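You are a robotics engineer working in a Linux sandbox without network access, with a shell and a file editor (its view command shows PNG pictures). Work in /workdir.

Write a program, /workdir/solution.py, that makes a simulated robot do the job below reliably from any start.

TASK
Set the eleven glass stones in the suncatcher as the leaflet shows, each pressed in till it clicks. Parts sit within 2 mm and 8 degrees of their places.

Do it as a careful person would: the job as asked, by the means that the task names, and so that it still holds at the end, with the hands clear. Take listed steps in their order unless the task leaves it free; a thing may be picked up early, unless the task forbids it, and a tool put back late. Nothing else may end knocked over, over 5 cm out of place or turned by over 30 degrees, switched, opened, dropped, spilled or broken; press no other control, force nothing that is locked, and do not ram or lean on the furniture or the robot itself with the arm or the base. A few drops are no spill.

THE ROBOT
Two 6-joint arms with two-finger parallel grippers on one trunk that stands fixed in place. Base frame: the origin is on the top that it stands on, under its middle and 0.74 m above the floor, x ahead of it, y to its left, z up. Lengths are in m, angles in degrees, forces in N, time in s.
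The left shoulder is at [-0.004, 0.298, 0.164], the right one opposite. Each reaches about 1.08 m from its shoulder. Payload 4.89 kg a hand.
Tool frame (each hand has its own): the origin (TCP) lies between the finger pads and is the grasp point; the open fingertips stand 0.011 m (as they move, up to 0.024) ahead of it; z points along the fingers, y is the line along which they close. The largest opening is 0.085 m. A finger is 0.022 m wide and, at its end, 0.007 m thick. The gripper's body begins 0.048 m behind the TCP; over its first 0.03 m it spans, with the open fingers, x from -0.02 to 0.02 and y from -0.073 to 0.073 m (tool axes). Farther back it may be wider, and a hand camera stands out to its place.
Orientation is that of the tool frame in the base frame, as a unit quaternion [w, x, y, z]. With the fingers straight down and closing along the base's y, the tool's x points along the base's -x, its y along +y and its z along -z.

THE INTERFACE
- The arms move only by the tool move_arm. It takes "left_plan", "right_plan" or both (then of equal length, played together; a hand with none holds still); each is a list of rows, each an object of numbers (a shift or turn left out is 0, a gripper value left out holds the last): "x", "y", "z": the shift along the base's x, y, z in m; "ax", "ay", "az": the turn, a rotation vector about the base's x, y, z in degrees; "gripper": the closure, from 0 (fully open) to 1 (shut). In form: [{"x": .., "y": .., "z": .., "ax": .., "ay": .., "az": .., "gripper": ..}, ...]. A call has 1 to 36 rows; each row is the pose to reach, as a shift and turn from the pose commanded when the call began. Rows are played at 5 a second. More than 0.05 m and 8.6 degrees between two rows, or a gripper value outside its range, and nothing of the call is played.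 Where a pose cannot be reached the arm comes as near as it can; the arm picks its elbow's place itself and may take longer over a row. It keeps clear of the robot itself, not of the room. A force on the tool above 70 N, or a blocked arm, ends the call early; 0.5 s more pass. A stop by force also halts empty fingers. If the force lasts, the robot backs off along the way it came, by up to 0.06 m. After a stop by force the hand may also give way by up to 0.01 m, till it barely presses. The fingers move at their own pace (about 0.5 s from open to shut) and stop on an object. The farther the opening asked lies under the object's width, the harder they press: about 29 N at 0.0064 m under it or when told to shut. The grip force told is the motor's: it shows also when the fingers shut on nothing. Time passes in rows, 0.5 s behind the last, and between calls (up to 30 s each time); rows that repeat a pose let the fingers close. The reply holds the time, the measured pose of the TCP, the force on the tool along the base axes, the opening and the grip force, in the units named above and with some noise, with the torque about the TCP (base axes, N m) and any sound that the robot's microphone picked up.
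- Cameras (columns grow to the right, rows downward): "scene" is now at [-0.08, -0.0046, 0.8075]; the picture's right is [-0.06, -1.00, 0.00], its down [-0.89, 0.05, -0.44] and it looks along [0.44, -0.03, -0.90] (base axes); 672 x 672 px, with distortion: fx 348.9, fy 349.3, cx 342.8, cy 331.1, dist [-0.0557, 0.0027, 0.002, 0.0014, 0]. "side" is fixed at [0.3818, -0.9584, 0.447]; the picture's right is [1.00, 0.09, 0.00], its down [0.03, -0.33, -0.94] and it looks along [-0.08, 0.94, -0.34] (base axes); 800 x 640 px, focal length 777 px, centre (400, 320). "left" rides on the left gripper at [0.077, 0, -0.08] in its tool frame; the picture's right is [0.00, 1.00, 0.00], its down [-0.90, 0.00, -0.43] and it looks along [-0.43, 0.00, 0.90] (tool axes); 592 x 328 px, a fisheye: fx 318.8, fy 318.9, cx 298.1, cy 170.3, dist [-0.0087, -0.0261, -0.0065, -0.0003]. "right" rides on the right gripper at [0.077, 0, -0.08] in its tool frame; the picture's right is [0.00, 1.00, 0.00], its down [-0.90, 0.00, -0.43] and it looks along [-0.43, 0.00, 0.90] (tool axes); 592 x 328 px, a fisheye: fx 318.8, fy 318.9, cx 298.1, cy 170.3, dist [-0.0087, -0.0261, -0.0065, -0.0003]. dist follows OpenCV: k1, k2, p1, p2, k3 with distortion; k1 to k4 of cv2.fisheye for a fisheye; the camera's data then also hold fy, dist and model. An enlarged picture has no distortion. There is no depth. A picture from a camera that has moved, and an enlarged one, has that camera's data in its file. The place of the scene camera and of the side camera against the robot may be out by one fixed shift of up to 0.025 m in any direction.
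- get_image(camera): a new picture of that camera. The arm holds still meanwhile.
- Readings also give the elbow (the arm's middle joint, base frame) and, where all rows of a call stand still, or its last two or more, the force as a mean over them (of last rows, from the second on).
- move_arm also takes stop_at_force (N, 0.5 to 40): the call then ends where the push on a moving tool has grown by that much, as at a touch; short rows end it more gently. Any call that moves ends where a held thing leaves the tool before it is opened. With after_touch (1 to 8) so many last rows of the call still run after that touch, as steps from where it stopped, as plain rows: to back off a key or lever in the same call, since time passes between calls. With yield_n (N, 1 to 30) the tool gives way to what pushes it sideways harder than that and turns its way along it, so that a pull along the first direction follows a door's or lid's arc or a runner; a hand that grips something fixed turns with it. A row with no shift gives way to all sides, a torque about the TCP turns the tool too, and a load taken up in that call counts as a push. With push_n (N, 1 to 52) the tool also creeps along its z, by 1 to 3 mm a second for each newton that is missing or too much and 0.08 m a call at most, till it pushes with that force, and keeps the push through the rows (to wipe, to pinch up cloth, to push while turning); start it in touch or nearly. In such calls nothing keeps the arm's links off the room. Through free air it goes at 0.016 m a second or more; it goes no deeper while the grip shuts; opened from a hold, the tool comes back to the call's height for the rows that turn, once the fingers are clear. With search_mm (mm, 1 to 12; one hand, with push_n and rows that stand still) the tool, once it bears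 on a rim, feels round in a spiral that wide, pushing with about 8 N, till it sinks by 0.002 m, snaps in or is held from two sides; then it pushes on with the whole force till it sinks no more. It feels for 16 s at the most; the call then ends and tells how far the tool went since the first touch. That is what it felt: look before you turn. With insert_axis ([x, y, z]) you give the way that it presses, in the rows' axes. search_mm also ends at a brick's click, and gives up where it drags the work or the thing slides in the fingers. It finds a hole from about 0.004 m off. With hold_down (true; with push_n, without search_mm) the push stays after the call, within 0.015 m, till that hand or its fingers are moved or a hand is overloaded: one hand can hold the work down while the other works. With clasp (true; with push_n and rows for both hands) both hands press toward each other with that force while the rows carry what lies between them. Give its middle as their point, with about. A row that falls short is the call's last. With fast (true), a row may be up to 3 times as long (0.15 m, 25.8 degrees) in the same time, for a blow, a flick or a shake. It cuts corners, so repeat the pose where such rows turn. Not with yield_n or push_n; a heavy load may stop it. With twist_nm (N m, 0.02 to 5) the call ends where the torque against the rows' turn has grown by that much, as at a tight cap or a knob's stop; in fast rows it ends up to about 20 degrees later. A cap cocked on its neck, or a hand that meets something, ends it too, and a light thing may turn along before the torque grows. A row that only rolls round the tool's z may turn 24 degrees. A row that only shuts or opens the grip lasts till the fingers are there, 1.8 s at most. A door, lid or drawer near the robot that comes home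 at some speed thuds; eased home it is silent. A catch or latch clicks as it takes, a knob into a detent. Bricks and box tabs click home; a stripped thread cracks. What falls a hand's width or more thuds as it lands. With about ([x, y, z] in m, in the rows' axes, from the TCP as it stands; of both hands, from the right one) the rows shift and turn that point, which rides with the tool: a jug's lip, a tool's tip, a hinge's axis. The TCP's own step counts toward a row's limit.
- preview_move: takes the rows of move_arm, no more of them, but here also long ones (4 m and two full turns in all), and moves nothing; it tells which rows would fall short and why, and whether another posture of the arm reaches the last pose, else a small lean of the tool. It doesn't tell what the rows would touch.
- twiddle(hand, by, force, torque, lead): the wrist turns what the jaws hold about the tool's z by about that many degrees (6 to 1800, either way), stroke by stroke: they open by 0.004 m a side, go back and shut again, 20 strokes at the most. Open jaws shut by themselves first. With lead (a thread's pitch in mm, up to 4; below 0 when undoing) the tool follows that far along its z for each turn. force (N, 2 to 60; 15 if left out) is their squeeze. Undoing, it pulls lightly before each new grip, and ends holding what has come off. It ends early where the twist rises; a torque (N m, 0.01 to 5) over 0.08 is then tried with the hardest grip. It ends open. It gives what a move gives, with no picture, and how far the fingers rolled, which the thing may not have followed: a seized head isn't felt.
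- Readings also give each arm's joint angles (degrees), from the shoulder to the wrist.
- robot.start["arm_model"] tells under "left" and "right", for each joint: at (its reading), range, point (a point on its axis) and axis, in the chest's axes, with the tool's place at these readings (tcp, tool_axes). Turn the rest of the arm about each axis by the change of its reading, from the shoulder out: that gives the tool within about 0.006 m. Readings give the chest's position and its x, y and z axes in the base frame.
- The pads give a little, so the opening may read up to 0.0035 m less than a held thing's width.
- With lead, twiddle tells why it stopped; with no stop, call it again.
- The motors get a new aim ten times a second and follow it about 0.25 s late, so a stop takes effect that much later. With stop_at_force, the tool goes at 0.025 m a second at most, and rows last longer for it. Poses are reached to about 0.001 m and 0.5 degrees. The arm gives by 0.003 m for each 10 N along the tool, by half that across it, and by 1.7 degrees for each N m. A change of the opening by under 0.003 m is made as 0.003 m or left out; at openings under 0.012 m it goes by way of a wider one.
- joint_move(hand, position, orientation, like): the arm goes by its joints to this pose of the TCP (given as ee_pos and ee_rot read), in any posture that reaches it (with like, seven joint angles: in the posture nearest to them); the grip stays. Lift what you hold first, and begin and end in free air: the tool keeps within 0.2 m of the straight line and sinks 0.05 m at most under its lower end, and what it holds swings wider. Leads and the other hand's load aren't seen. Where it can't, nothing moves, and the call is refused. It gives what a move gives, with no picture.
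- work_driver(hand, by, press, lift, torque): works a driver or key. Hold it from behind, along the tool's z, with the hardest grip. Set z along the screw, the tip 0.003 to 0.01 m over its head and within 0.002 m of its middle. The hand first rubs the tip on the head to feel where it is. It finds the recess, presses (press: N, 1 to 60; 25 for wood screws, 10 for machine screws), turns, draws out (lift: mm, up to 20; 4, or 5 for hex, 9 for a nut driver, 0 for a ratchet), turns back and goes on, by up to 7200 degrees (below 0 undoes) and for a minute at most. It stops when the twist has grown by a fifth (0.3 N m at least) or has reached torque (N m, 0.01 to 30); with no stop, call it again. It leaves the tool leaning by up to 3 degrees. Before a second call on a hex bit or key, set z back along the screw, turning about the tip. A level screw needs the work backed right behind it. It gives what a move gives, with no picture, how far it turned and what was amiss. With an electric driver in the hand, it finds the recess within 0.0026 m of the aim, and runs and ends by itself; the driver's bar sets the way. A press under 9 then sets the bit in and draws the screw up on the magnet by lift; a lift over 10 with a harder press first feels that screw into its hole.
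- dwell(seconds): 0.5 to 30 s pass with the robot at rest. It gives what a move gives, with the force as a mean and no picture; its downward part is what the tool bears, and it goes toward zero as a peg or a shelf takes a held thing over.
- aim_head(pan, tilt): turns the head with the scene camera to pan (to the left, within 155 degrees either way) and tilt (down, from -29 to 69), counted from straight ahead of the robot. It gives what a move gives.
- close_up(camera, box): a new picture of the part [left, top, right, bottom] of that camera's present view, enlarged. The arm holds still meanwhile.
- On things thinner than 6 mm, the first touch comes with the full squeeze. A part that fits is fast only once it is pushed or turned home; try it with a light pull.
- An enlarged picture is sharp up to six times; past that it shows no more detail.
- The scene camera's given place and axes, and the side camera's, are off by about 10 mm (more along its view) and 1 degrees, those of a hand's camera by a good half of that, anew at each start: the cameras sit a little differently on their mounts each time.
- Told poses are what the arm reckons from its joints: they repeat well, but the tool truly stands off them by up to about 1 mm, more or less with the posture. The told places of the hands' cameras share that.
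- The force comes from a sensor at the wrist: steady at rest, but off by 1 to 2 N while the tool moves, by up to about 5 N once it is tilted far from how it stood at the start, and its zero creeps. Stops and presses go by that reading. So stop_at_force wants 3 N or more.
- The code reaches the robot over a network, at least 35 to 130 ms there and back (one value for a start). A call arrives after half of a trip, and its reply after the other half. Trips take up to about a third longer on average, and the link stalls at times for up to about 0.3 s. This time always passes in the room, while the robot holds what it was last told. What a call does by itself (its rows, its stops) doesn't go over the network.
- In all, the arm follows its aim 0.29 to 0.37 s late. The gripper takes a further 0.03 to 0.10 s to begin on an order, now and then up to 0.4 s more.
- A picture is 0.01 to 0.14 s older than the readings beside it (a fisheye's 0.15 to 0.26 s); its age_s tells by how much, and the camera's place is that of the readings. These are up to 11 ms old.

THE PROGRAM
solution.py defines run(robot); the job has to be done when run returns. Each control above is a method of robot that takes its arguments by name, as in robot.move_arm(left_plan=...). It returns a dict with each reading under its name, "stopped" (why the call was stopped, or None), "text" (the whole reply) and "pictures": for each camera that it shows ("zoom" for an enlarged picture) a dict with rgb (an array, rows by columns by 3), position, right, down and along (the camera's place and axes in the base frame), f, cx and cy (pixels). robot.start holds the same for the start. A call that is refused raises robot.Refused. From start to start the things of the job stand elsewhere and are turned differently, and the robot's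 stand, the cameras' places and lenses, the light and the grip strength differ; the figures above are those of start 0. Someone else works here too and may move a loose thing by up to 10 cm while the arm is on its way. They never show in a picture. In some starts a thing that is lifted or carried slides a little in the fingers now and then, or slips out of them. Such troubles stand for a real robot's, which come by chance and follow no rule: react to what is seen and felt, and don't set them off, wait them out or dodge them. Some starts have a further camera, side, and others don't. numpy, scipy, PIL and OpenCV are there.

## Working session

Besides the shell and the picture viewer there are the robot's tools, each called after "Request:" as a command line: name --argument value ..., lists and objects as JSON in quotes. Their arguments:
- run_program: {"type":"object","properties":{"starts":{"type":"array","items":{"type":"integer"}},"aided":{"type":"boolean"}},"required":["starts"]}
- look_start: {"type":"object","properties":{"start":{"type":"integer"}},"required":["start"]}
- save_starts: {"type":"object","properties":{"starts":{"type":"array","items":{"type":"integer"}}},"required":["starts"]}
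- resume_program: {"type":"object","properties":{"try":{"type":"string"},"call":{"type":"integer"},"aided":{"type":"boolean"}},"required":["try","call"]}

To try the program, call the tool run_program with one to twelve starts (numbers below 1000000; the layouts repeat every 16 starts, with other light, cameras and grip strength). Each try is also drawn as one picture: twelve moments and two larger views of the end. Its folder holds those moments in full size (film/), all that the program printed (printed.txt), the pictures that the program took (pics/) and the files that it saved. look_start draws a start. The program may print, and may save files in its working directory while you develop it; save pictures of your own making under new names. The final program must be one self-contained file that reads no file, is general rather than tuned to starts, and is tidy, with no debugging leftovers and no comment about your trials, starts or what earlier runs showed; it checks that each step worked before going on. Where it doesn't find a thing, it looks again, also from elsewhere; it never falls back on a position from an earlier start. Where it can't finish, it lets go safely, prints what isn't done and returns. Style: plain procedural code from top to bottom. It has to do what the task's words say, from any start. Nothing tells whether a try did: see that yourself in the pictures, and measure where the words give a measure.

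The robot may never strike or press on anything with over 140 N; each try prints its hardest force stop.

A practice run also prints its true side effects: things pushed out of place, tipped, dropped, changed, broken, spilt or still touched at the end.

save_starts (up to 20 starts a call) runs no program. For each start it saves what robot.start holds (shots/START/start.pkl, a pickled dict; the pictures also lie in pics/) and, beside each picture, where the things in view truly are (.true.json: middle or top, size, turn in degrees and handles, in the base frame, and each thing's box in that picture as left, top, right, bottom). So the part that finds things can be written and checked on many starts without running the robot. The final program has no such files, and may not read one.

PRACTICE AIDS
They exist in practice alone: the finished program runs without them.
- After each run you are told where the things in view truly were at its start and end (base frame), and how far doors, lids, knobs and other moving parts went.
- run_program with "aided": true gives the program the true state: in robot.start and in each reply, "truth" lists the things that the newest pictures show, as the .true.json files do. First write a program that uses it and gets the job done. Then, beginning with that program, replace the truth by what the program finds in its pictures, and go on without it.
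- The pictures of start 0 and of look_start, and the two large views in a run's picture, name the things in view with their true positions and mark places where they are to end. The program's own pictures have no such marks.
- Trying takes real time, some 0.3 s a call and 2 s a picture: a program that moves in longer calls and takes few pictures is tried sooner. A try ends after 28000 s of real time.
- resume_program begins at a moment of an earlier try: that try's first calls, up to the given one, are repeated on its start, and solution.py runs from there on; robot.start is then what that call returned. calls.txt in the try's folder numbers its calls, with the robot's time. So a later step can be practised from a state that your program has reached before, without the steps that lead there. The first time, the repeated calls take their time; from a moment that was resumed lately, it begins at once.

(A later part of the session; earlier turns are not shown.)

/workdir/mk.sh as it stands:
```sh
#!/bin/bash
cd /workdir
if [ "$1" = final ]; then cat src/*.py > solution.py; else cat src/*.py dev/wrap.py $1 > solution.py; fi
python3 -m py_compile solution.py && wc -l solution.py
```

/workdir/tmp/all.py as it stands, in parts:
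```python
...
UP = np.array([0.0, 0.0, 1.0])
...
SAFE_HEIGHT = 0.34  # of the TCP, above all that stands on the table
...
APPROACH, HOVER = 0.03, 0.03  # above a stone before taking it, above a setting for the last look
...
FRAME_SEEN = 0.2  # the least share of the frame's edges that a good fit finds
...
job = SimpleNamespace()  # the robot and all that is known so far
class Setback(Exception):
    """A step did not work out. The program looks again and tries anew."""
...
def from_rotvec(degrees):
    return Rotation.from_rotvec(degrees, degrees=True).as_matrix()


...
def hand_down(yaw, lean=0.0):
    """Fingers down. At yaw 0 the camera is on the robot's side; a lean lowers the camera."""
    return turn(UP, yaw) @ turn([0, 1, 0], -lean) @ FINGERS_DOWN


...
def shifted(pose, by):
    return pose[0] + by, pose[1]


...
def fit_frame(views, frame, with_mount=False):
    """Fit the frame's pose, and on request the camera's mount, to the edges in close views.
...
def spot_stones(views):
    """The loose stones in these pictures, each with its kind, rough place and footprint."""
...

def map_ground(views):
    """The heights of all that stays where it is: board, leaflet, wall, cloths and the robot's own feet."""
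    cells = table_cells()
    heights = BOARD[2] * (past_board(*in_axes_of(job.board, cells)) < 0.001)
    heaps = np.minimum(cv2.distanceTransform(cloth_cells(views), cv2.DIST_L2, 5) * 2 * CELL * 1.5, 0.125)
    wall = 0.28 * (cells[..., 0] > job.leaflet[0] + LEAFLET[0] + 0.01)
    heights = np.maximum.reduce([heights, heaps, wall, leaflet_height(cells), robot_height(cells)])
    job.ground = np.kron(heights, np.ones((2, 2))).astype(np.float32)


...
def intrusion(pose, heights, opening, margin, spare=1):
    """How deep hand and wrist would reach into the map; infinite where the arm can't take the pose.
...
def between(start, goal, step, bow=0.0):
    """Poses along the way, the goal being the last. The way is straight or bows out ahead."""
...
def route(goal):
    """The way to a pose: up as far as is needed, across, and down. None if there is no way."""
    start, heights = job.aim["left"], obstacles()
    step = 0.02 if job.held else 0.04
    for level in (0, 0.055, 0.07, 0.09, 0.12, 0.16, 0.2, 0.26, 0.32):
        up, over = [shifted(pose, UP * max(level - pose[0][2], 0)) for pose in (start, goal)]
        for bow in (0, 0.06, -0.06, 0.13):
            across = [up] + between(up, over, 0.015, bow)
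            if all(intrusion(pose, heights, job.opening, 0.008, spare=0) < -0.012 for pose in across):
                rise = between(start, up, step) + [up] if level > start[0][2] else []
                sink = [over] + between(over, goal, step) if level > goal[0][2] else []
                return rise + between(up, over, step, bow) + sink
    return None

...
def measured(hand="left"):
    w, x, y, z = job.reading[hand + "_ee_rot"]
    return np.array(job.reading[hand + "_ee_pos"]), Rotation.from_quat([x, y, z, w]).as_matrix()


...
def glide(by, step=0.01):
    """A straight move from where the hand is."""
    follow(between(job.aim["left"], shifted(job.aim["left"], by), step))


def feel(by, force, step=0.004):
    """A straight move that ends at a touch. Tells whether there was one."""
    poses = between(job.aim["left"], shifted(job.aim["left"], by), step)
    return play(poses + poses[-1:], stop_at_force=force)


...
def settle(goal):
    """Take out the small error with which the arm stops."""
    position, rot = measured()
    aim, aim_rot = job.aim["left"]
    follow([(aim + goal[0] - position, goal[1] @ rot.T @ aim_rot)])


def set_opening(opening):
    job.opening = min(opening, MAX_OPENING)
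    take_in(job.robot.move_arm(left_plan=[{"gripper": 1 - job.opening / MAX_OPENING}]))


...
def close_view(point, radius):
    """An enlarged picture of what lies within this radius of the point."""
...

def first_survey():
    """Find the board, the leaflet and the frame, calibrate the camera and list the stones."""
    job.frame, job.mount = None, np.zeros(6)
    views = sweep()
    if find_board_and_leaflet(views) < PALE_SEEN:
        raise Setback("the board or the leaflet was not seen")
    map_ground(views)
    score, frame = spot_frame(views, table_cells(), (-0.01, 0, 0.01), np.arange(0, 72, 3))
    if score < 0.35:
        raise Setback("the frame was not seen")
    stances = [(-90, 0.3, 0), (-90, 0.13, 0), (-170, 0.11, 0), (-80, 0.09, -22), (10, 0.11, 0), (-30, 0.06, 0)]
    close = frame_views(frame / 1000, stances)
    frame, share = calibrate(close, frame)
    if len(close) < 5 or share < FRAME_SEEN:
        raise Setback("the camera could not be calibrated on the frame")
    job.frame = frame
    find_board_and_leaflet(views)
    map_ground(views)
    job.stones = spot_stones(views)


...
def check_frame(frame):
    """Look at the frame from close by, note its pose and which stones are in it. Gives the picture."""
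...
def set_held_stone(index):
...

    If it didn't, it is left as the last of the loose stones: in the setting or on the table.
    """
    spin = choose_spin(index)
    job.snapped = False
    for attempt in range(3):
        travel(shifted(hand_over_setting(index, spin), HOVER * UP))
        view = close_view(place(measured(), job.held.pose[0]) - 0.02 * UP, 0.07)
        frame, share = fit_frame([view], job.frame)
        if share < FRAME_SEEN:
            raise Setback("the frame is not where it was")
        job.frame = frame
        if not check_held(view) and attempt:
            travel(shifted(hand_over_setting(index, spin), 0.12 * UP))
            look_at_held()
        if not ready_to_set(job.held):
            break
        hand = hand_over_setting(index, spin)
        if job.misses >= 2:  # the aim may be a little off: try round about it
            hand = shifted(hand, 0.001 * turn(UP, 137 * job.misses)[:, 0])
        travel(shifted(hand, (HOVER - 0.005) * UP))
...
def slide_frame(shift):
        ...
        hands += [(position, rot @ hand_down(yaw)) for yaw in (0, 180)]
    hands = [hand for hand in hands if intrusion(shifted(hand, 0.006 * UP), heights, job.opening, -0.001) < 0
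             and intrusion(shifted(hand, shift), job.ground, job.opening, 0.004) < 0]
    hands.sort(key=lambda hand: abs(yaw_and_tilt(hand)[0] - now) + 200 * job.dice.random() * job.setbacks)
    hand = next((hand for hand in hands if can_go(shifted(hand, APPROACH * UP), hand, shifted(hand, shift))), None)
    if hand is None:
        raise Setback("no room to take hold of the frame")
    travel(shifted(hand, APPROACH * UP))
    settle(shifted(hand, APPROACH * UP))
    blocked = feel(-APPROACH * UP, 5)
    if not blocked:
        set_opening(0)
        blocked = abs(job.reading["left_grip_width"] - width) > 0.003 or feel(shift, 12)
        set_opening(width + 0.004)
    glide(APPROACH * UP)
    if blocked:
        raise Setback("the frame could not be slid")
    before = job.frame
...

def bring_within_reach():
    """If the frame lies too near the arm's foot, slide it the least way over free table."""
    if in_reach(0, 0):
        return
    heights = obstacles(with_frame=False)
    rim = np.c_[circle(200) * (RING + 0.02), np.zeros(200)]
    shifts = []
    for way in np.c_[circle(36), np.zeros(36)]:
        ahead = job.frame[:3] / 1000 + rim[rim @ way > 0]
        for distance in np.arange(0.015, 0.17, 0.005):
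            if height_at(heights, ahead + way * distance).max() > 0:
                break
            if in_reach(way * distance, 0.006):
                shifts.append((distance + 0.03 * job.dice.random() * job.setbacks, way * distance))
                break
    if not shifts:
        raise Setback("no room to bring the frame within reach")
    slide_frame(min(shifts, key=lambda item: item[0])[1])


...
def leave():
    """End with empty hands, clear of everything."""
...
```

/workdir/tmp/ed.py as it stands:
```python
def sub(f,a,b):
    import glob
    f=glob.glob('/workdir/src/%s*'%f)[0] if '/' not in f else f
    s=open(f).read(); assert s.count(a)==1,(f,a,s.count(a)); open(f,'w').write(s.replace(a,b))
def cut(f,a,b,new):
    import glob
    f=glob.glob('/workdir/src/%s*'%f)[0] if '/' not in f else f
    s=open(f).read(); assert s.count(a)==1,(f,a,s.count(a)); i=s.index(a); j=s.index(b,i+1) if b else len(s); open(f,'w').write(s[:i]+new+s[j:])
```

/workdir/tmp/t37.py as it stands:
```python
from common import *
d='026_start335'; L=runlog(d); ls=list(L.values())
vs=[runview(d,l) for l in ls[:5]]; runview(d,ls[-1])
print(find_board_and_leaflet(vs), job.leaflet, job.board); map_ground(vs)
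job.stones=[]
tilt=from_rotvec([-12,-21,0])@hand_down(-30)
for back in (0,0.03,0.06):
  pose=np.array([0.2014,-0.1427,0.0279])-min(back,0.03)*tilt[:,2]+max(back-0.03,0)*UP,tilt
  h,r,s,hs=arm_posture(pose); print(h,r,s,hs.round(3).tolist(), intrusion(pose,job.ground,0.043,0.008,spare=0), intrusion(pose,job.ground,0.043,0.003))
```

```bash
cd /workdir/tmp && cat > e6.py <<'E'
from ed import *
sub('50','''    """The way to a pose: up as far as is needed, across, and down. None if there is no way."""
''','''    """The way to a pose: up as far as is needed, across, and down. None if there is no way.

    The highest way may begin within the margin of the head's pole, so the hand can always leave.
    """
''')
sub('50','''            across = [up] + between(up, over, 0.015, bow)
''','''            across = ([up] + between(up, over, 0.015, bow))[3 if level > 0.3 else 0:]
''')
sub('70','''def first_survey():''','''def refit_frame(view):
    """Note the frame's pose anew from a close picture."""
    frame, share = fit_frame([view], job.frame)
    if share < FRAME_SEEN:
        raise Setback("the frame is not where it was")
    job.frame = frame


def first_survey():''')
sub('70','''    map_ground(views)
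    job.stones = spot_stones(views)
''','''    map_ground(views)
    job.stones = spot_stones(views)
    refit_frame(close[-1])
''')
sub('90','''        frame, share = fit_frame([view], job.frame)
        if share < FRAME_SEEN:
            raise Setback("the frame is not where it was")
        job.frame = frame
''','''        refit_frame(view)
''')
cut('90','''    settle(shifted(hand, APPROACH * UP))
    blocked''','def bring_within_reach','''    refit_frame(close_view(hand[0] - 0.02 * UP, 0.07))
    settle(shifted(hand, APPROACH * UP))
    blocked = feel(-APPROACH * UP, 5)
    if not blocked:
        set_opening(0)
        blocked = abs(job.reading["left_grip_width"] - width) > 0.003 or feel(shift, 12)
        set_opening(width + 0.004)
    moved = (measured()[0] - hand[0]) * [1, 1, 0]
    job.slid, job.frame = job.slid + moved, job.frame + np.r_[moved * 1000, 0]
    glide(APPROACH * UP)
    if blocked:
        raise Setback("the frame could not be slid all the way")
    check_frame(job.frame)


''')
E
python3 e6.py; cat >> t37.py <<'E'
for dt in (-2,-1,0,1,2):
    tilt=from_rotvec([-12,-21+dt,0])@hand_down(-30); pose=np.array([0.2014,-0.1427,0.0279])-0.03*tilt[:,2],tilt
    job.aim={'left':pose}; job.opening=0.05; job.held=None
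    r=route((np.array([0.24,0,SAFE_HEIGHT]),hand_down(-90))); r2=route((np.array([0.25,-0.16,0.066]),hand_down(60)))
    print(dt,intrusion(pose,job.ground,0.043,0.008,spare=0),r and len(r),r2 and max(p[0][2] for p in r2))
E
python3 t37.py; cd ..; ./mk.sh
```

```text
0.8953341 [0.526 0.128 2.   ] [ 0.37 -0.14  0.  ]
-68.8145929787858 -36.266177275820866 0.4076636640261944 [[0.206, 0.043, 0.216], [0.081, -0.005, 0.216], [0.115, -0.094, 0.249]] 4.500846852014198e-05 -0.002012655045964394
-69.71978667413423 -37.15213819494013 0.404751569152815 [[0.198, 0.048, 0.243], [0.072, 0.001, 0.243], [0.105, -0.087, 0.276]] -0.02732143321470214 -0.029379096729186677
-69.71978667413423 -37.15213819494013 0.41169464014613194 [[0.198, 0.048, 0.273], [0.072, 0.001, 0.273], [0.105, -0.087, 0.306]] -0.057321433214702136 -0.059379096729186676
-2 0.5809629512089598 19 0.32
-1 0.5787133403693678 19 0.32
0 -0.02732143321470214 11 0.066
1 -0.02745381702269838 11 0.066
2 -0.027449572520375255 11 0.066
1623 solution.py
```

Request:
run_program --starts '[335,339,350,353,393,379,316,395,397,388]' --aided true

```text
start 335: the program ran to its end; ended at 502 s after 346 calls; force stops 0; side effects: none; picture: runs/027_start335/film.png
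truly, at the start (base frame, m): suncatcher frame middle [0.376, 0.164, 0.003], turned -154.0 degrees; large round stone middle [0.357, -0.099, 0.016], turned -173.0 degrees; oval stone middle [0.256, -0.14, 0.008], turned -169.0 degrees; oval stone middle [0.256, -0.059, 0.008], turned -106.0 degrees; oval stone middle [0.342, -0.169, 0.016], turned -24.0 degrees; oval stone middle [0.432, -0.1, 0.016], turned -107.0 degrees; oval stone middle [0.285, -0.236, 0.016], turned 70.0 degrees; small round stone middle [0.477, -0.156, 0.008], turned -77.0 degrees; small round stone middle [0.414, -0.16, 0.016], turned -84.0 degrees; small round stone middle [0.38, -0.248, 0.016], turned 34.0 degrees; small round stone middle [0.478, -0.256, 0.008], turned 55.0 degrees; small round stone middle [0.325, -0.057, 0.016], turned 55.0 degrees; leaflet middle [0.626, 0.128, 0.133], turned -89.0 degrees; teal t-shirt middle [0.43, -0.387, 0.032], its own corners (two of the hem, then the upper outer ends) [[0.435, -0.466, 0.001], [0.426, -0.394, 0.001], [0.528, -0.337, 0.001], [0.353, -0.442, 0.001]], the middle of its top edge [0.452, -0.303, 0.005], 20% lying open; window handle middle [0.779, -0.193, 0.587], turned to 0.0 degrees (shut 0.0, open 90.0)
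truly, at the end (base frame, m): suncatcher frame middle [0.378, 0.163, 0.003], turned -154.0 degrees; large round stone middle [0.374, 0.17, 0.011], turned -179.0 degrees; oval stone middle [0.382, 0.213, 0.011], turned -100.0 degrees; oval stone middle [0.343, 0.141, 0.011], turned -136.0 degrees; oval stone middle [0.336, 0.191, 0.011], turned -29.0 degrees; oval stone middle [0.393, 0.132, 0.011], turned -64.0 degrees; oval stone middle [0.417, 0.176, 0.011], turned -172.0 degrees; small round stone middle [0.432, 0.139, 0.011], turned 45.0 degrees; small round stone middle [0.309, 0.161, 0.011], turned 126.0 degrees; small round stone middle [0.422, 0.216, 0.011], turned -163.0 degrees; small round stone middle [0.362, 0.105, 0.011], turned 10.0 degrees; small round stone middle [0.345, 0.23, 0.011], turned -151.0 degrees; leaflet middle [0.626, 0.128, 0.133], turned -89.0 degrees; white bead board middle [0.369, -0.14, 0.004], turned -90.0 degrees
truly, parts that move: window handle turns from 0 (shut) to 90 (open) degrees: 0 at the start, 0 to 0 on the way, 0 at the end
All eleven stones are set.

start 339: the program ran to its end; ended at 513 s after 349 calls; force stops 0; side effects: none; picture: runs/027_start339/film.png
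truly, at the start (base frame, m): suncatcher frame middle [0.181, 0.184, 0.003], turned 26.0 degrees; large round stone middle [0.271, -0.214, 0.016], turned -93.0 degrees; oval stone middle [0.203, -0.055, 0.016], turned -3.0 degrees; oval stone middle [0.212, -0.258, 0.016], turned -83.0 degrees; oval stone middle [0.139, -0.063, 0.016], turned -57.0 degrees; oval stone middle [0.15, -0.25, 0.016], turned -114.0 degrees; oval stone middle [0.172, -0.128, 0.016], turned 72.0 degrees; small round stone middle [0.262, -0.139, 0.016], turned 92.0 degrees; small round stone middle [0.352, -0.163, 0.008], turned -176.0 degrees; small round stone middle [0.351, -0.228, 0.008], turned 57.0 degrees; small round stone middle [0.329, -0.05, 0.008], turned 101.0 degrees; small round stone middle [0.223, -0.18, 0.016], turned -87.0 degrees; leaflet middle [0.468, 0.125, 0.133], turned -91.0 degrees; teal t-shirt middle [0.28, -0.387, 0.032], its own corners (two of the hem, then the upper outer ends) [[0.285, -0.466, 0.001], [0.276, -0.394, 0.001], [0.378, -0.337, 0.001], [0.203, -0.442, 0.001]], the middle of its top edge [0.302, -0.303, 0.005], 20% lying open; window handle middle [0.629, -0.193, 0.587], turned to 0.0 degrees (shut 0.0, open 90.0)
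truly, at the end (base frame, m): suncatcher frame middle [0.18, 0.186, 0.003], turned 27.0 degrees; large round stone middle [0.184, 0.178, 0.011], turned -97.0 degrees; oval stone middle [0.142, 0.172, 0.011], turned -172.0 degrees; oval stone middle [0.215, 0.208, 0.011], turned 45.0 degrees; oval stone middle [0.222, 0.158, 0.011], turned -27.0 degrees; oval stone middle [0.177, 0.136, 0.011], turned -100.0 degrees; oval stone middle [0.165, 0.217, 0.011], turned -63.0 degrees; small round stone middle [0.214, 0.119, 0.011], turned -169.0 degrees; small round stone middle [0.126, 0.209, 0.011], turned -40.0 degrees; small round stone middle [0.195, 0.243, 0.011], turned 68.0 degrees; small round stone middle [0.137, 0.132, 0.011], turned 14.0 degrees; small round stone middle [0.249, 0.188, 0.011], turned 101.0 degrees; leaflet middle [0.468, 0.125, 0.133], turned -91.0 degrees; white bead board middle [0.219, -0.14, 0.004], turned -90.0 degrees
truly, parts that move: window handle turns from 0 (shut) to 90 (open) degrees: 0 at the start, 0 to 0 on the way, 0 at the end
All eleven stones are set.

start 350: the program ran to its end; ended at 516 s after 362 calls; force stops 0; side effects: none; picture: runs/027_start350/film.png
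truly, at the start (base frame, m): suncatcher frame middle [0.191, 0.129, 0.003], turned -158.0 degrees; large round stone middle [0.154, -0.268, 0.016], turned -54.0 degrees; oval stone middle [0.139, -0.197, 0.016], turned 12.0 degrees; oval stone middle [0.185, -0.104, 0.016], turned 68.0 degrees; oval stone middle [0.245, -0.297, 0.016], turned 82.0 degrees; oval stone middle [0.114, -0.113, 0.012], turned -53.0 degrees; oval stone middle [0.272, -0.192, 0.016], turned 59.0 degrees; small round stone middle [0.35, -0.188, 0.008], turned -53.0 degrees; small round stone middle [0.353, -0.144, 0.008], turned 18.0 degrees; small round stone middle [0.349, -0.304, 0.008], turned 6.0 degrees; small round stone middle [0.282, -0.139, 0.016], turned 59.0 degrees; small round stone middle [0.284, -0.276, 0.016], turned -100.0 degrees; leaflet middle [0.473, 0.118, 0.133], turned -91.0 degrees; teal t-shirt middle [0.28, -0.437, 0.032], its own corners (two of the hem, then the upper outer ends) [[0.285, -0.516, 0.001], [0.276, -0.444, 0.001], [0.378, -0.387, 0.001], [0.203, -0.492, 0.001]], the middle of its top edge [0.302, -0.353, 0.005], 20% lying open; window handle middle [0.629, -0.243, 0.587], turned to 0.0 degrees (shut 0.0, open 90.0)
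truly, at the end (base frame, m): suncatcher frame middle [0.212, 0.071, 0.003], turned -155.0 degrees; large round stone middle [0.209, 0.078, 0.011], turned -54.0 degrees; oval stone middle [0.217, 0.12, 0.011], turned 79.0 degrees; oval stone middle [0.251, 0.083, 0.011], turned -175.0 degrees; oval stone middle [0.226, 0.039, 0.011], turned 114.0 degrees; oval stone middle [0.171, 0.099, 0.011], turned 150.0 degrees; oval stone middle [0.177, 0.049, 0.011], turned 42.0 degrees; small round stone middle [0.196, 0.014, 0.011], turned -64.0 degrees; small round stone middle [0.266, 0.046, 0.011], turned -21.0 degrees; small round stone middle [0.143, 0.071, 0.011], turned -130.0 degrees; small round stone middle [0.257, 0.123, 0.011], turned 58.0 degrees; small round stone middle [0.181, 0.138, 0.011], turned 46.0 degrees; leaflet middle [0.473, 0.118, 0.133], turned -91.0 degrees; white bead board middle [0.219, -0.19, 0.004], turned -90.0 degrees
truly, parts that move: window handle turns from 0 (shut) to 90 (open) degrees: 0 at the start, 0 to 0 on the way, 0 at the end
Setback: the frame is not where it was.
All eleven stones are set.

start 353: the program ran to its end; ended at 513 s after 370 calls; force stops 0; side effects: none; picture: runs/027_start353/film.png
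truly, at the start (base frame, m): suncatcher frame middle [0.21, 0.13, 0.003], turned 63.0 degrees; large round stone middle [0.325, -0.177, 0.012], turned -99.0 degrees; oval stone middle [0.235, -0.088, 0.016], turned -85.0 degrees; oval stone middle [0.348, -0.27, 0.008], turned -76.0 degrees; oval stone middle [0.327, -0.11, 0.008], turned 88.0 degrees; oval stone middle [0.157, -0.138, 0.016], turned -118.0 degrees; oval stone middle [0.273, -0.204, 0.016], turned 128.0 degrees; small round stone middle [0.14, -0.229, 0.016], turned 161.0 degrees; small round stone middle [0.159, -0.305, 0.016], turned 35.0 degrees; small round stone middle [0.239, -0.267, 0.016], turned -13.0 degrees; small round stone middle [0.172, -0.088, 0.016], turned -128.0 degrees; small round stone middle [0.111, -0.126, 0.008], turned 119.0 degrees; leaflet middle [0.477, 0.07, 0.133], turned -90.0 degrees; teal t-shirt middle [0.28, -0.437, 0.032], its own corners (two of the hem, then the upper outer ends) [[0.285, -0.516, 0.001], [0.276, -0.444, 0.001], [0.378, -0.387, 0.001], [0.203, -0.492, 0.001]], the middle of its top edge [0.302, -0.353, 0.005], 20% lying open; white bead board middle [0.219, -0.19, 0.004], turned -90.0 degrees; window handle middle [0.629, -0.243, 0.587], turned to 0.0 degrees (shut 0.0, open 90.0)
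truly, at the end (base frame, m): suncatcher frame middle [0.211, 0.131, 0.003], turned 62.0 degrees; large round stone middle [0.218, 0.127, 0.011], turned -89.0 degrees; oval stone middle [0.187, 0.097, 0.011], turned -135.0 degrees; oval stone middle [0.225, 0.169, 0.011], turned 81.0 degrees; oval stone middle [0.261, 0.133, 0.011], turned -171.0 degrees; oval stone middle [0.237, 0.088, 0.011], turned -64.0 degrees; oval stone middle [0.18, 0.147, 0.011], turned 153.0 degrees; small round stone middle [0.153, 0.117, 0.011], turned 136.0 degrees; small round stone middle [0.207, 0.062, 0.011], turned 29.0 degrees; small round stone middle [0.265, 0.173, 0.011], turned 141.0 degrees; small round stone middle [0.189, 0.186, 0.011], turned 116.0 degrees; small round stone middle [0.277, 0.096, 0.011], turned -121.0 degrees; leaflet middle [0.477, 0.07, 0.133], turned -90.0 degrees; white bead board middle [0.219, -0.19, 0.004], turned -90.0 degrees
truly, parts that move: window handle turns from 0 (shut) to 90 (open) degrees: 0 at the start, 0 to 0 on the way, 0 at the end
All eleven stones are set.

start 393: the program ran to its end; ended at 506 s after 373 calls; force stops 0; side effects: none; picture: runs/027_start393/film.png
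truly, at the start (base frame, m): suncatcher frame middle [0.267, 0.059, 0.003], turned -104.0 degrees; large round stone middle [0.273, -0.202, 0.016], turned -49.0 degrees; oval stone middle [0.357, -0.107, 0.016], turned -135.0 degrees; oval stone middle [0.354, -0.229, 0.016], turned 28.0 degrees; oval stone middle [0.373, -0.166, 0.012], turned 111.0 degrees; oval stone middle [0.264, -0.089, 0.016], turned 68.0 degrees; oval stone middle [0.169, -0.226, 0.014], turned 148.0 degrees; small round stone middle [0.237, -0.141, 0.016], turned 168.0 degrees; small round stone middle [0.295, -0.135, 0.016], turned 63.0 degrees; small round stone middle [0.157, -0.183, 0.008], turned 12.0 degrees; small round stone middle [0.379, -0.301, 0.008], turned 22.0 degrees; small round stone middle [0.22, -0.309, 0.016], turned -19.0 degrees; leaflet middle [0.511, 0.064, 0.133], turned -90.0 degrees; teal t-shirt middle [0.33, -0.437, 0.032], its own corners (two of the hem, then the upper outer ends) [[0.335, -0.516, 0.001], [0.326, -0.444, 0.001], [0.428, -0.387, 0.001], [0.253, -0.492, 0.001]], the middle of its top edge [0.352, -0.353, 0.005], 20% lying open
truly, at the end (base frame, m): suncatcher frame middle [0.269, 0.059, 0.003], turned -104.0 degrees; large round stone middle [0.261, 0.061, 0.011], turned -39.0 degrees; oval stone middle [0.233, 0.094, 0.011], turned 130.0 degrees; oval stone middle [0.284, 0.098, 0.011], turned -122.0 degrees; oval stone middle [0.221, 0.045, 0.011], turned 22.0 degrees; oval stone middle [0.264, 0.018, 0.011], turned 93.0 degrees; oval stone middle [0.303, 0.051, 0.011], turned 166.0 degrees; small round stone middle [0.304, 0.011, 0.011], turned 139.0 degrees; small round stone middle [0.322, 0.086, 0.011], turned 164.0 degrees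; small round stone middle [0.256, 0.127, 0.011], turned 82.0 degrees; small round stone middle [0.226, 0.005, 0.011], turned -55.0 degrees; small round stone middle [0.197, 0.077, 0.011], turned -171.0 degrees; leaflet middle [0.511, 0.064, 0.133], turned -90.0 degrees; white bead board middle [0.269, -0.19, 0.004], turned -90.0 degrees
Setback: the large stone is not where it was seen.
All eleven stones are set.

start 379: the program ran to its end; ended at 629 s after 411 calls; force stops 0; side effects: none; picture: runs/027_start379/film.png
truly, at the start (base frame, m): suncatcher frame middle [0.229, 0.112, 0.003], turned 144.0 degrees; large round stone middle [0.372, -0.173, 0.013], turned 162.0 degrees; oval stone middle [0.274, -0.168, 0.016], turned 151.0 degrees; oval stone middle [0.33, -0.11, 0.016], turned 86.0 degrees; oval stone middle [0.401, -0.308, 0.008], turned -22.0 degrees; oval stone middle [0.155, -0.158, 0.008], turned -145.0 degrees; oval stone middle [0.217, -0.189, 0.016], turned -22.0 degrees; small round stone middle [0.331, -0.338, 0.008], turned -114.0 degrees; small round stone middle [0.286, -0.28, 0.016], turned 96.0 degrees; small round stone middle [0.399, -0.235, 0.008], turned -5.0 degrees; small round stone middle [0.235, -0.265, 0.016], turned -148.0 degrees; small round stone middle [0.194, -0.26, 0.016], turned -152.0 degrees; leaflet middle [0.517, 0.024, 0.133], turned -87.0 degrees; window handle middle [0.679, -0.243, 0.587], turned to 0.0 degrees (shut 0.0, open 90.0); teal t-shirt middle [0.33, -0.437, 0.032], its own corners (two of the hem, then the upper outer ends) [[0.335, -0.516, 0.001], [0.326, -0.444, 0.001], [0.428, -0.387, 0.001], [0.253, -0.492, 0.001]], the middle of its top edge [0.352, -0.353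, 0.005], 20% lying open
truly, at the end (base frame, m): suncatcher frame middle [0.229, 0.111, 0.003], turned 145.0 degrees; large round stone middle [0.233, 0.118, 0.011], turned 176.0 degrees; oval stone middle [0.233, 0.161, 0.011], turned -89.0 degrees; oval stone middle [0.274, 0.132, 0.011], turned -161.0 degrees; oval stone middle [0.208, 0.083, 0.011], turned -125.0 degrees; oval stone middle [0.259, 0.083, 0.011], turned -53.0 degrees; oval stone middle [0.192, 0.131, 0.011], turned 162.0 degrees; small round stone middle [0.194, 0.171, 0.011], turned -105.0 degrees; small round stone middle [0.234, 0.052, 0.011], turned 67.0 degrees; small round stone middle [0.271, 0.172, 0.011], turned -6.0 degrees; small round stone middle [0.171, 0.097, 0.011], turned 177.0 degrees; small round stone middle [0.296, 0.098, 0.011], turned -46.0 degrees; leaflet middle [0.517, 0.024, 0.133], turned -87.0 degrees; white bead board middle [0.269, -0.19, 0.004], turned -90.0 degrees
truly, parts that move: window handle turns from 0 (shut) to 90 (open) degrees: 0 at the start, 0 to 0 on the way, 0 at the end
Setback: the small stone is not where it was seen.
All eleven stones are set.

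start 316: the program ran to its end; ended at 483 s after 347 calls; force stops 0; side effects: none; picture: runs/027_start316/film.png
truly, at the start (base frame, m): suncatcher frame middle [0.193, 0.084, 0.003], turned -179.0 degrees; large round stone middle [0.268, -0.172, 0.016], turned 147.0 degrees; oval stone middle [0.23, -0.106, 0.016], turned 78.0 degrees; oval stone middle [0.281, -0.22, 0.016], turned 7.0 degrees; oval stone middle [0.232, -0.267, 0.016], turned -87.0 degrees; oval stone middle [0.157, -0.1, 0.016], turned 13.0 degrees; oval stone middle [0.345, -0.235, 0.008], turned 69.0 degrees; small round stone middle [0.327, -0.123, 0.008], turned 34.0 degrees; small round stone middle [0.143, -0.202, 0.016], turned -77.0 degrees; small round stone middle [0.313, -0.303, 0.016], turned -87.0 degrees; small round stone middle [0.166, -0.31, 0.016], turned 13.0 degrees; small round stone middle [0.359, -0.159, 0.008], turned 87.0 degrees; leaflet middle [0.477, 0.054, 0.133], turned -92.0 degrees; teal t-shirt middle [0.28, -0.437, 0.032], its own corners (two of the hem, then the upper outer ends) [[0.285, -0.516, 0.001], [0.276, -0.444, 0.001], [0.378, -0.387, 0.001], [0.203, -0.492, 0.001]], the middle of its top edge [0.302, -0.353, 0.005], 20% lying open; white bead board middle [0.219, -0.19, 0.004], turned -90.0 degrees; window handle middle [0.629, -0.243, 0.587], turned to 0.0 degrees (shut 0.0, open 90.0)
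truly, at the end (base frame, m): suncatcher frame middle [0.194, 0.083, 0.003], turned -179.0 degrees; large round stone middle [0.194, 0.092, 0.011], turned 152.0 degrees; oval stone middle [0.153, 0.078, 0.011], turned -162.0 degrees; oval stone middle [0.219, 0.127, 0.011], turned -124.0 degrees; oval stone middle [0.194, 0.049, 0.011], turned -90.0 degrees; oval stone middle [0.235, 0.079, 0.011], turned -19.0 degrees; oval stone middle [0.168, 0.126, 0.011], turned 126.0 degrees; small round stone middle [0.233, 0.039, 0.011], turned 7.0 degrees; small round stone middle [0.156, 0.038, 0.011], turned -115.0 degrees; small round stone middle [0.193, 0.158, 0.011], turned -88.0 degrees; small round stone middle [0.131, 0.111, 0.011], turned 13.0 degrees; small round stone middle [0.256, 0.113, 0.011], turned -171.0 degrees; leaflet middle [0.477, 0.054, 0.133], turned -92.0 degrees; white bead board middle [0.219, -0.19, 0.004], turned -90.0 degrees
truly, parts that move: window handle turns from 0 (shut) to 90 (open) degrees: 0 at the start, 0 to 0 on the way, 0 at the end
All eleven stones are set.

start 395: the program ran to its end; ended at 563 s after 392 calls; force stops 1, the hardest at 70 N; side effects: none; picture: runs/027_start395/film.png
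truly, at the start (base frame, m): suncatcher frame middle [0.229, 0.112, 0.003], turned 144.0 degrees; large round stone middle [0.372, -0.173, 0.013], turned 162.0 degrees; oval stone middle [0.274, -0.168, 0.016], turned 151.0 degrees; oval stone middle [0.33, -0.11, 0.016], turned 86.0 degrees; oval stone middle [0.401, -0.308, 0.008], turned -22.0 degrees; oval stone middle [0.155, -0.158, 0.008], turned -145.0 degrees; oval stone middle [0.217, -0.189, 0.016], turned -22.0 degrees; small round stone middle [0.331, -0.338, 0.008], turned -114.0 degrees; small round stone middle [0.286, -0.28, 0.016], turned 96.0 degrees; small round stone middle [0.399, -0.235, 0.008], turned -5.0 degrees; small round stone middle [0.235, -0.265, 0.016], turned -148.0 degrees; small round stone middle [0.194, -0.26, 0.016], turned -152.0 degrees; leaflet middle [0.517, 0.024, 0.133], turned -87.0 degrees; teal t-shirt middle [0.33, -0.437, 0.032], its own corners (two of the hem, then the upper outer ends) [[0.335, -0.516, 0.001], [0.326, -0.444, 0.001], [0.428, -0.387, 0.001], [0.253, -0.492, 0.001]], the middle of its top edge [0.352, -0.353, 0.005], 20% lying open; window handle middle [0.679, -0.243, 0.587], turned to 0.0 degrees (shut 0.0, open 90.0); white bead board middle [0.269, -0.19, 0.004], turned -90.0 degrees
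truly, at the end (base frame, m): suncatcher frame middle [0.228, 0.113, 0.003], turned 144.0 degrees; large round stone middle [0.233, 0.12, 0.011], turned 172.0 degrees; oval stone middle [0.233, 0.163, 0.011], turned -90.0 degrees; oval stone middle [0.274, 0.133, 0.011], turned 18.0 degrees; oval stone middle [0.208, 0.085, 0.011], turned -126.0 degrees; oval stone middle [0.258, 0.085, 0.011], turned 126.0 degrees; oval stone middle [0.192, 0.133, 0.011], turned 162.0 degrees; small round stone middle [0.194, 0.173, 0.011], turned -167.0 degrees; small round stone middle [0.17, 0.099, 0.011], turned -44.0 degrees; small round stone middle [0.271, 0.173, 0.011], turned 3.0 degrees; small round stone middle [0.233, 0.054, 0.011], turned -172.0 degrees; small round stone middle [0.296, 0.1, 0.011], turned -39.0 degrees; leaflet middle [0.517, 0.024, 0.133], turned -87.0 degrees; white bead board middle [0.269, -0.19, 0.004], turned -90.0 degrees
truly, parts that move: window handle turns from 0 (shut) to 90 (open) degrees: 0 at the start, 0 to 0 on the way, 0 at the end
All eleven stones are set.

start 397: the program ran to its end; ended at 512 s after 367 calls; force stops 0; side effects: none; picture: runs/027_start397/film.png
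truly, at the start (base frame, m): suncatcher frame middle [0.286, 0.179, 0.003], turned 8.0 degrees; large round stone middle [0.283, -0.125, 0.016], turned 177.0 degrees; oval stone middle [0.404, -0.16, 0.008], turned 79.0 degrees; oval stone middle [0.307, -0.181, 0.016], turned 50.0 degrees; oval stone middle [0.273, -0.254, 0.016], turned 118.0 degrees; oval stone middle [0.352, -0.04, 0.016], turned -13.0 degrees; oval stone middle [0.223, -0.189, 0.016], turned -177.0 degrees; small round stone middle [0.251, -0.06, 0.016], turned -142.0 degrees; small round stone middle [0.358, -0.152, 0.016], turned 96.0 degrees; small round stone middle [0.393, -0.085, 0.008], turned -119.0 degrees; small round stone middle [0.215, -0.246, 0.016], turned 16.0 degrees; small round stone middle [0.157, -0.041, 0.008], turned -95.0 degrees; leaflet middle [0.519, 0.115, 0.133], turned -90.0 degrees; teal t-shirt middle [0.33, -0.387, 0.032], its own corners (two of the hem, then the upper outer ends) [[0.334, -0.466, 0.001], [0.326, -0.394, 0.001], [0.428, -0.338, 0.001], [0.253, -0.442, 0.001]], the middle of its top edge [0.352, -0.303, 0.005], 20% lying open; window handle middle [0.679, -0.194, 0.587], turned to 0.0 degrees (shut 0.0, open 90.0); white bead board middle [0.269, -0.14, 0.004], turned -90.0 degrees
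truly, at the end (base frame, m): suncatcher frame middle [0.287, 0.179, 0.003], turned 8.0 degrees; large round stone middle [0.288, 0.171, 0.011], turned -176.0 degrees; oval stone middle [0.318, 0.14, 0.011], turned -46.0 degrees; oval stone middle [0.282, 0.213, 0.011], turned -82.0 degrees; oval stone middle [0.246, 0.178, 0.011], turned 170.0 degrees; oval stone middle [0.327, 0.189, 0.011], turned 25.0 degrees; oval stone middle [0.268, 0.133, 0.011], turned 62.0 degrees; small round stone middle [0.297, 0.105, 0.011], turned -171.0 degrees; small round stone middle [0.319, 0.229, 0.011], turned -104.0 degrees; small round stone middle [0.229, 0.142, 0.011], turned 102.0 degrees; small round stone middle [0.242, 0.218, 0.011], turned -92.0 degrees; small round stone middle [0.353, 0.159, 0.011], turned 41.0 degrees; leaflet middle [0.519, 0.115, 0.133], turned -90.0 degrees; white bead board middle [0.269, -0.14, 0.004], turned -90.0 degrees
truly, parts that move: window handle turns from 0 (shut) to 90 (open) degrees: 0 at the start, 0 to 0 on the way, 0 at the end
Setback: the small stone is not where it was seen.
All eleven stones are set.

start 388: the program ran to its end; ended at 548 s after 391 calls; force stops 0; side effects: none; picture: runs/027_start388/film.png
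truly, at the start (base frame, m): suncatcher frame middle [0.181, 0.165, 0.003], turned 49.0 degrees; large round stone middle [0.088, -0.125, 0.008], turned -10.0 degrees; oval stone middle [0.328, -0.098, 0.012], turned -163.0 degrees; oval stone middle [0.221, -0.069, 0.016], turned 159.0 degrees; oval stone middle [0.173, -0.246, 0.016], turned -118.0 degrees; oval stone middle [0.219, -0.129, 0.016], turned 113.0 degrees; oval stone middle [0.199, -0.19, 0.016], turned 167.0 degrees; small round stone middle [0.223, -0.249, 0.016], turned 73.0 degrees; small round stone middle [0.351, -0.177, 0.008], turned 20.0 degrees; small round stone middle [0.284, -0.249, 0.016], turned -42.0 degrees; small round stone middle [0.345, -0.251, 0.008], turned 68.0 degrees; small round stone middle [0.174, -0.074, 0.016], turned 89.0 degrees; leaflet middle [0.479, 0.066, 0.133], turned -89.0 degrees; window handle middle [0.629, -0.194, 0.587], turned to 0.0 degrees (shut 0.0, open 90.0); teal t-shirt middle [0.28, -0.387, 0.032], its own corners (two of the hem, then the upper outer ends) [[0.284, -0.466, 0.001], [0.276, -0.394, 0.001], [0.378, -0.338, 0.001], [0.203, -0.442, 0.001]], the middle of its top edge [0.302, -0.303, 0.005], 20% lying open
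truly, at the end (base frame, m): suncatcher frame middle [0.18, 0.166, 0.003], turned 50.0 degrees; large round stone middle [0.186, 0.161, 0.011], turned 1.0 degrees; oval stone middle [0.202, 0.2, 0.011], turned -111.0 degrees; oval stone middle [0.229, 0.158, 0.011], turned 176.0 degrees; oval stone middle [0.197, 0.119, 0.011], turned -76.0 degrees; oval stone middle [0.153, 0.188, 0.011], turned 140.0 degrees; oval stone middle [0.15, 0.138, 0.011], turned 32.0 degrees; small round stone middle [0.12, 0.165, 0.011], turned -66.0 degrees; small round stone middle [0.237, 0.118, 0.011], turned -3.0 degrees; small round stone middle [0.162, 0.099, 0.011], turned -43.0 degrees; small round stone middle [0.242, 0.196, 0.011], turned 158.0 degrees; small round stone middle [0.17, 0.225, 0.011], turned -123.0 degrees; leaflet middle [0.479, 0.066, 0.133], turned -89.0 degrees; white bead board middle [0.219, -0.14, 0.004], turned -90.0 degrees
truly, parts that move: window handle turns from 0 (shut) to 90 (open) degrees: 0 at the start, 0 to 0 on the way, 0 at the end
Setback: the oval stone is not where it was seen.
All eleven stones are set.
```

```bash
cd /workdir; grep -n "stopped" runs/027_start395/trace.txt | grep -v "snap" | cut -c1-260; for d in runs/027_*; do echo $d misses $(grep -c " back " $d/trace.txt) putdowns $(grep -c "put down" $d/trace.txt) pops $(grep -c "pop" $d/trace.txt) $(grep -A2 SLIDE $d/trace.txt | grep -o "share.*"); done; grep -i -n "70" runs/027_start395/calls.txt | grep -v "s [a-z_]*$" | head
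```

```text
9:[52]    stopped: stopped in row 12 (left hand): the force on the tool changed by as much as was asked; the commanded pose now l [] F [-2.2, -0.1, 0.9] w 0.0297 pos [ 229.  -112.3   36. ]
94:[257]    stopped: stopped in row 13 (left hand): the force on the tool changed by as much as was asked; the commanded pose now l [] F [4.3, 2.2, 2.1] w 0.0167 pos [ 246.7 -146.6   31.8]
102:[280]    stopped: stopped in row 14 (left hand): the force on the tool changed by as much as was asked; the commanded pose now l [] F [4.2, 1.1, 2.7] w 0.0167 pos [ 243.9 -143.1   32.3]
runs/027_start316 misses 0 putdowns 1 pops 0
runs/027_start335 misses 0 putdowns 1 pops 0
runs/027_start339 misses 0 putdowns 0 pops 0 share 0.82 share 0.89
runs/027_start350 misses 0 putdowns 1 pops 0
runs/027_start353 misses 0 putdowns 2 pops 0
runs/027_start379 misses 0 putdowns 3 pops 0
runs/027_start388 misses 0 putdowns 1 pops 0 share 0.83 share 0.86
runs/027_start393 misses 0 putdowns 1 pops 0
runs/027_start395 misses 0 putdowns 3 pops 0
runs/027_start397 misses 0 putdowns 1 pops 0
```

```bash
cd /workdir; ls; grep -n -i "stopped" runs/027_start395/trace.txt | grep -v "stopped=None" | cut -c1-260 | head -60
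```

```text
__pycache__
dev
mk.sh
pics
runs
shots
solution.py
src
start0
tmp
9:[52]    stopped: stopped in row 12 (left hand): the force on the tool changed by as much as was asked; the commanded pose now l [] F [-2.2, -0.1, 0.9] w 0.0297 pos [ 229.  -112.3   36. ]
20:[79]    stopped: stopped in row 12 (left hand): the force on the tool changed by as much as was asked; the commanded pose now l ['heard: snap'] F [0.5, -0.1, 1.0] w 0.0297 pos [233.7 119.   32.4]
31:[105]    stopped: stopped in row 12 (left hand): the force on the tool changed by as much as was asked; the commanded pose now l ['heard: snap'] F [-0.3, -0.3, 0.4] w 0.022 pos [275.1 133.2  30.8]
42:[131]    stopped: stopped in row 11 (left hand): the force on the tool changed by as much as was asked; the commanded pose now l ['heard: snap'] F [0.5, 0.1, 0.9] w 0.022 pos [233.5 162.7  31. ]
53:[157]    stopped: stopped in row 11 (left hand): the force on the tool passed its limit at 70 N (the readings are from after the ['heard: snap'] F [0.6, -0.5, 0.8] w 0.022 pos [191.9 132.6  31.1]
64:[183]    stopped: stopped in row 11 (left hand): the force on the tool changed by as much as was asked; the commanded pose now l ['heard: snap'] F [1.0, 0.0, -0.6] w 0.022 pos [208.2  84.   31. ]
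75:[209]    stopped: stopped in row 11 (left hand): the force on the tool changed by as much as was asked; the commanded pose now l ['heard: snap'] F [0.7, 0.5, 1.1] w 0.022 pos [255.7  88.5  31. ]
86:[235]    stopped: stopped in row 10 (left hand): the force on the tool changed by as much as was asked; the commanded pose now l ['heard: snap'] F [0.1, 0.1, 0.8] w 0.0167 pos [272.4 172.9  32.2]
94:[257]    stopped: stopped in row 13 (left hand): the force on the tool changed by as much as was asked; the commanded pose now l [] F [4.3, 2.2, 2.1] w 0.0167 pos [ 246.7 -146.6   31.8]
102:[280]    stopped: stopped in row 14 (left hand): the force on the tool changed by as much as was asked; the commanded pose now l [] F [4.2, 1.1, 2.7] w 0.0167 pos [ 243.9 -143.1   32.3]
113:[307]    stopped: stopped in row 10 (left hand): the force on the tool changed by as much as was asked; the commanded pose now l ['heard: snap'] F [0.0, 0.0, 1.6] w 0.0167 pos [194.2 172.4  32.5]
124:[333]    stopped: stopped in row 11 (left hand): the force on the tool changed by as much as was asked; the commanded pose now l ['heard: snap'] F [0.9, -0.8, -0.8] w 0.0167 pos [171.2  97.9  31.2]
135:[359]    stopped: stopped in row 11 (left hand): the force on the tool changed by as much as was asked; the commanded pose now l ['heard: snap'] F [0.6, 0.2, 0.8] w 0.0167 pos [233.7  53.7  32. ]
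146:[385]    stopped: stopped in row 12 (left hand): the force on the tool changed by as much as was asked; the commanded pose now l ['heard: snap'] F [0.8, 0.0, 0.1] w 0.0167 pos [295.5  99.5  31.1]
```

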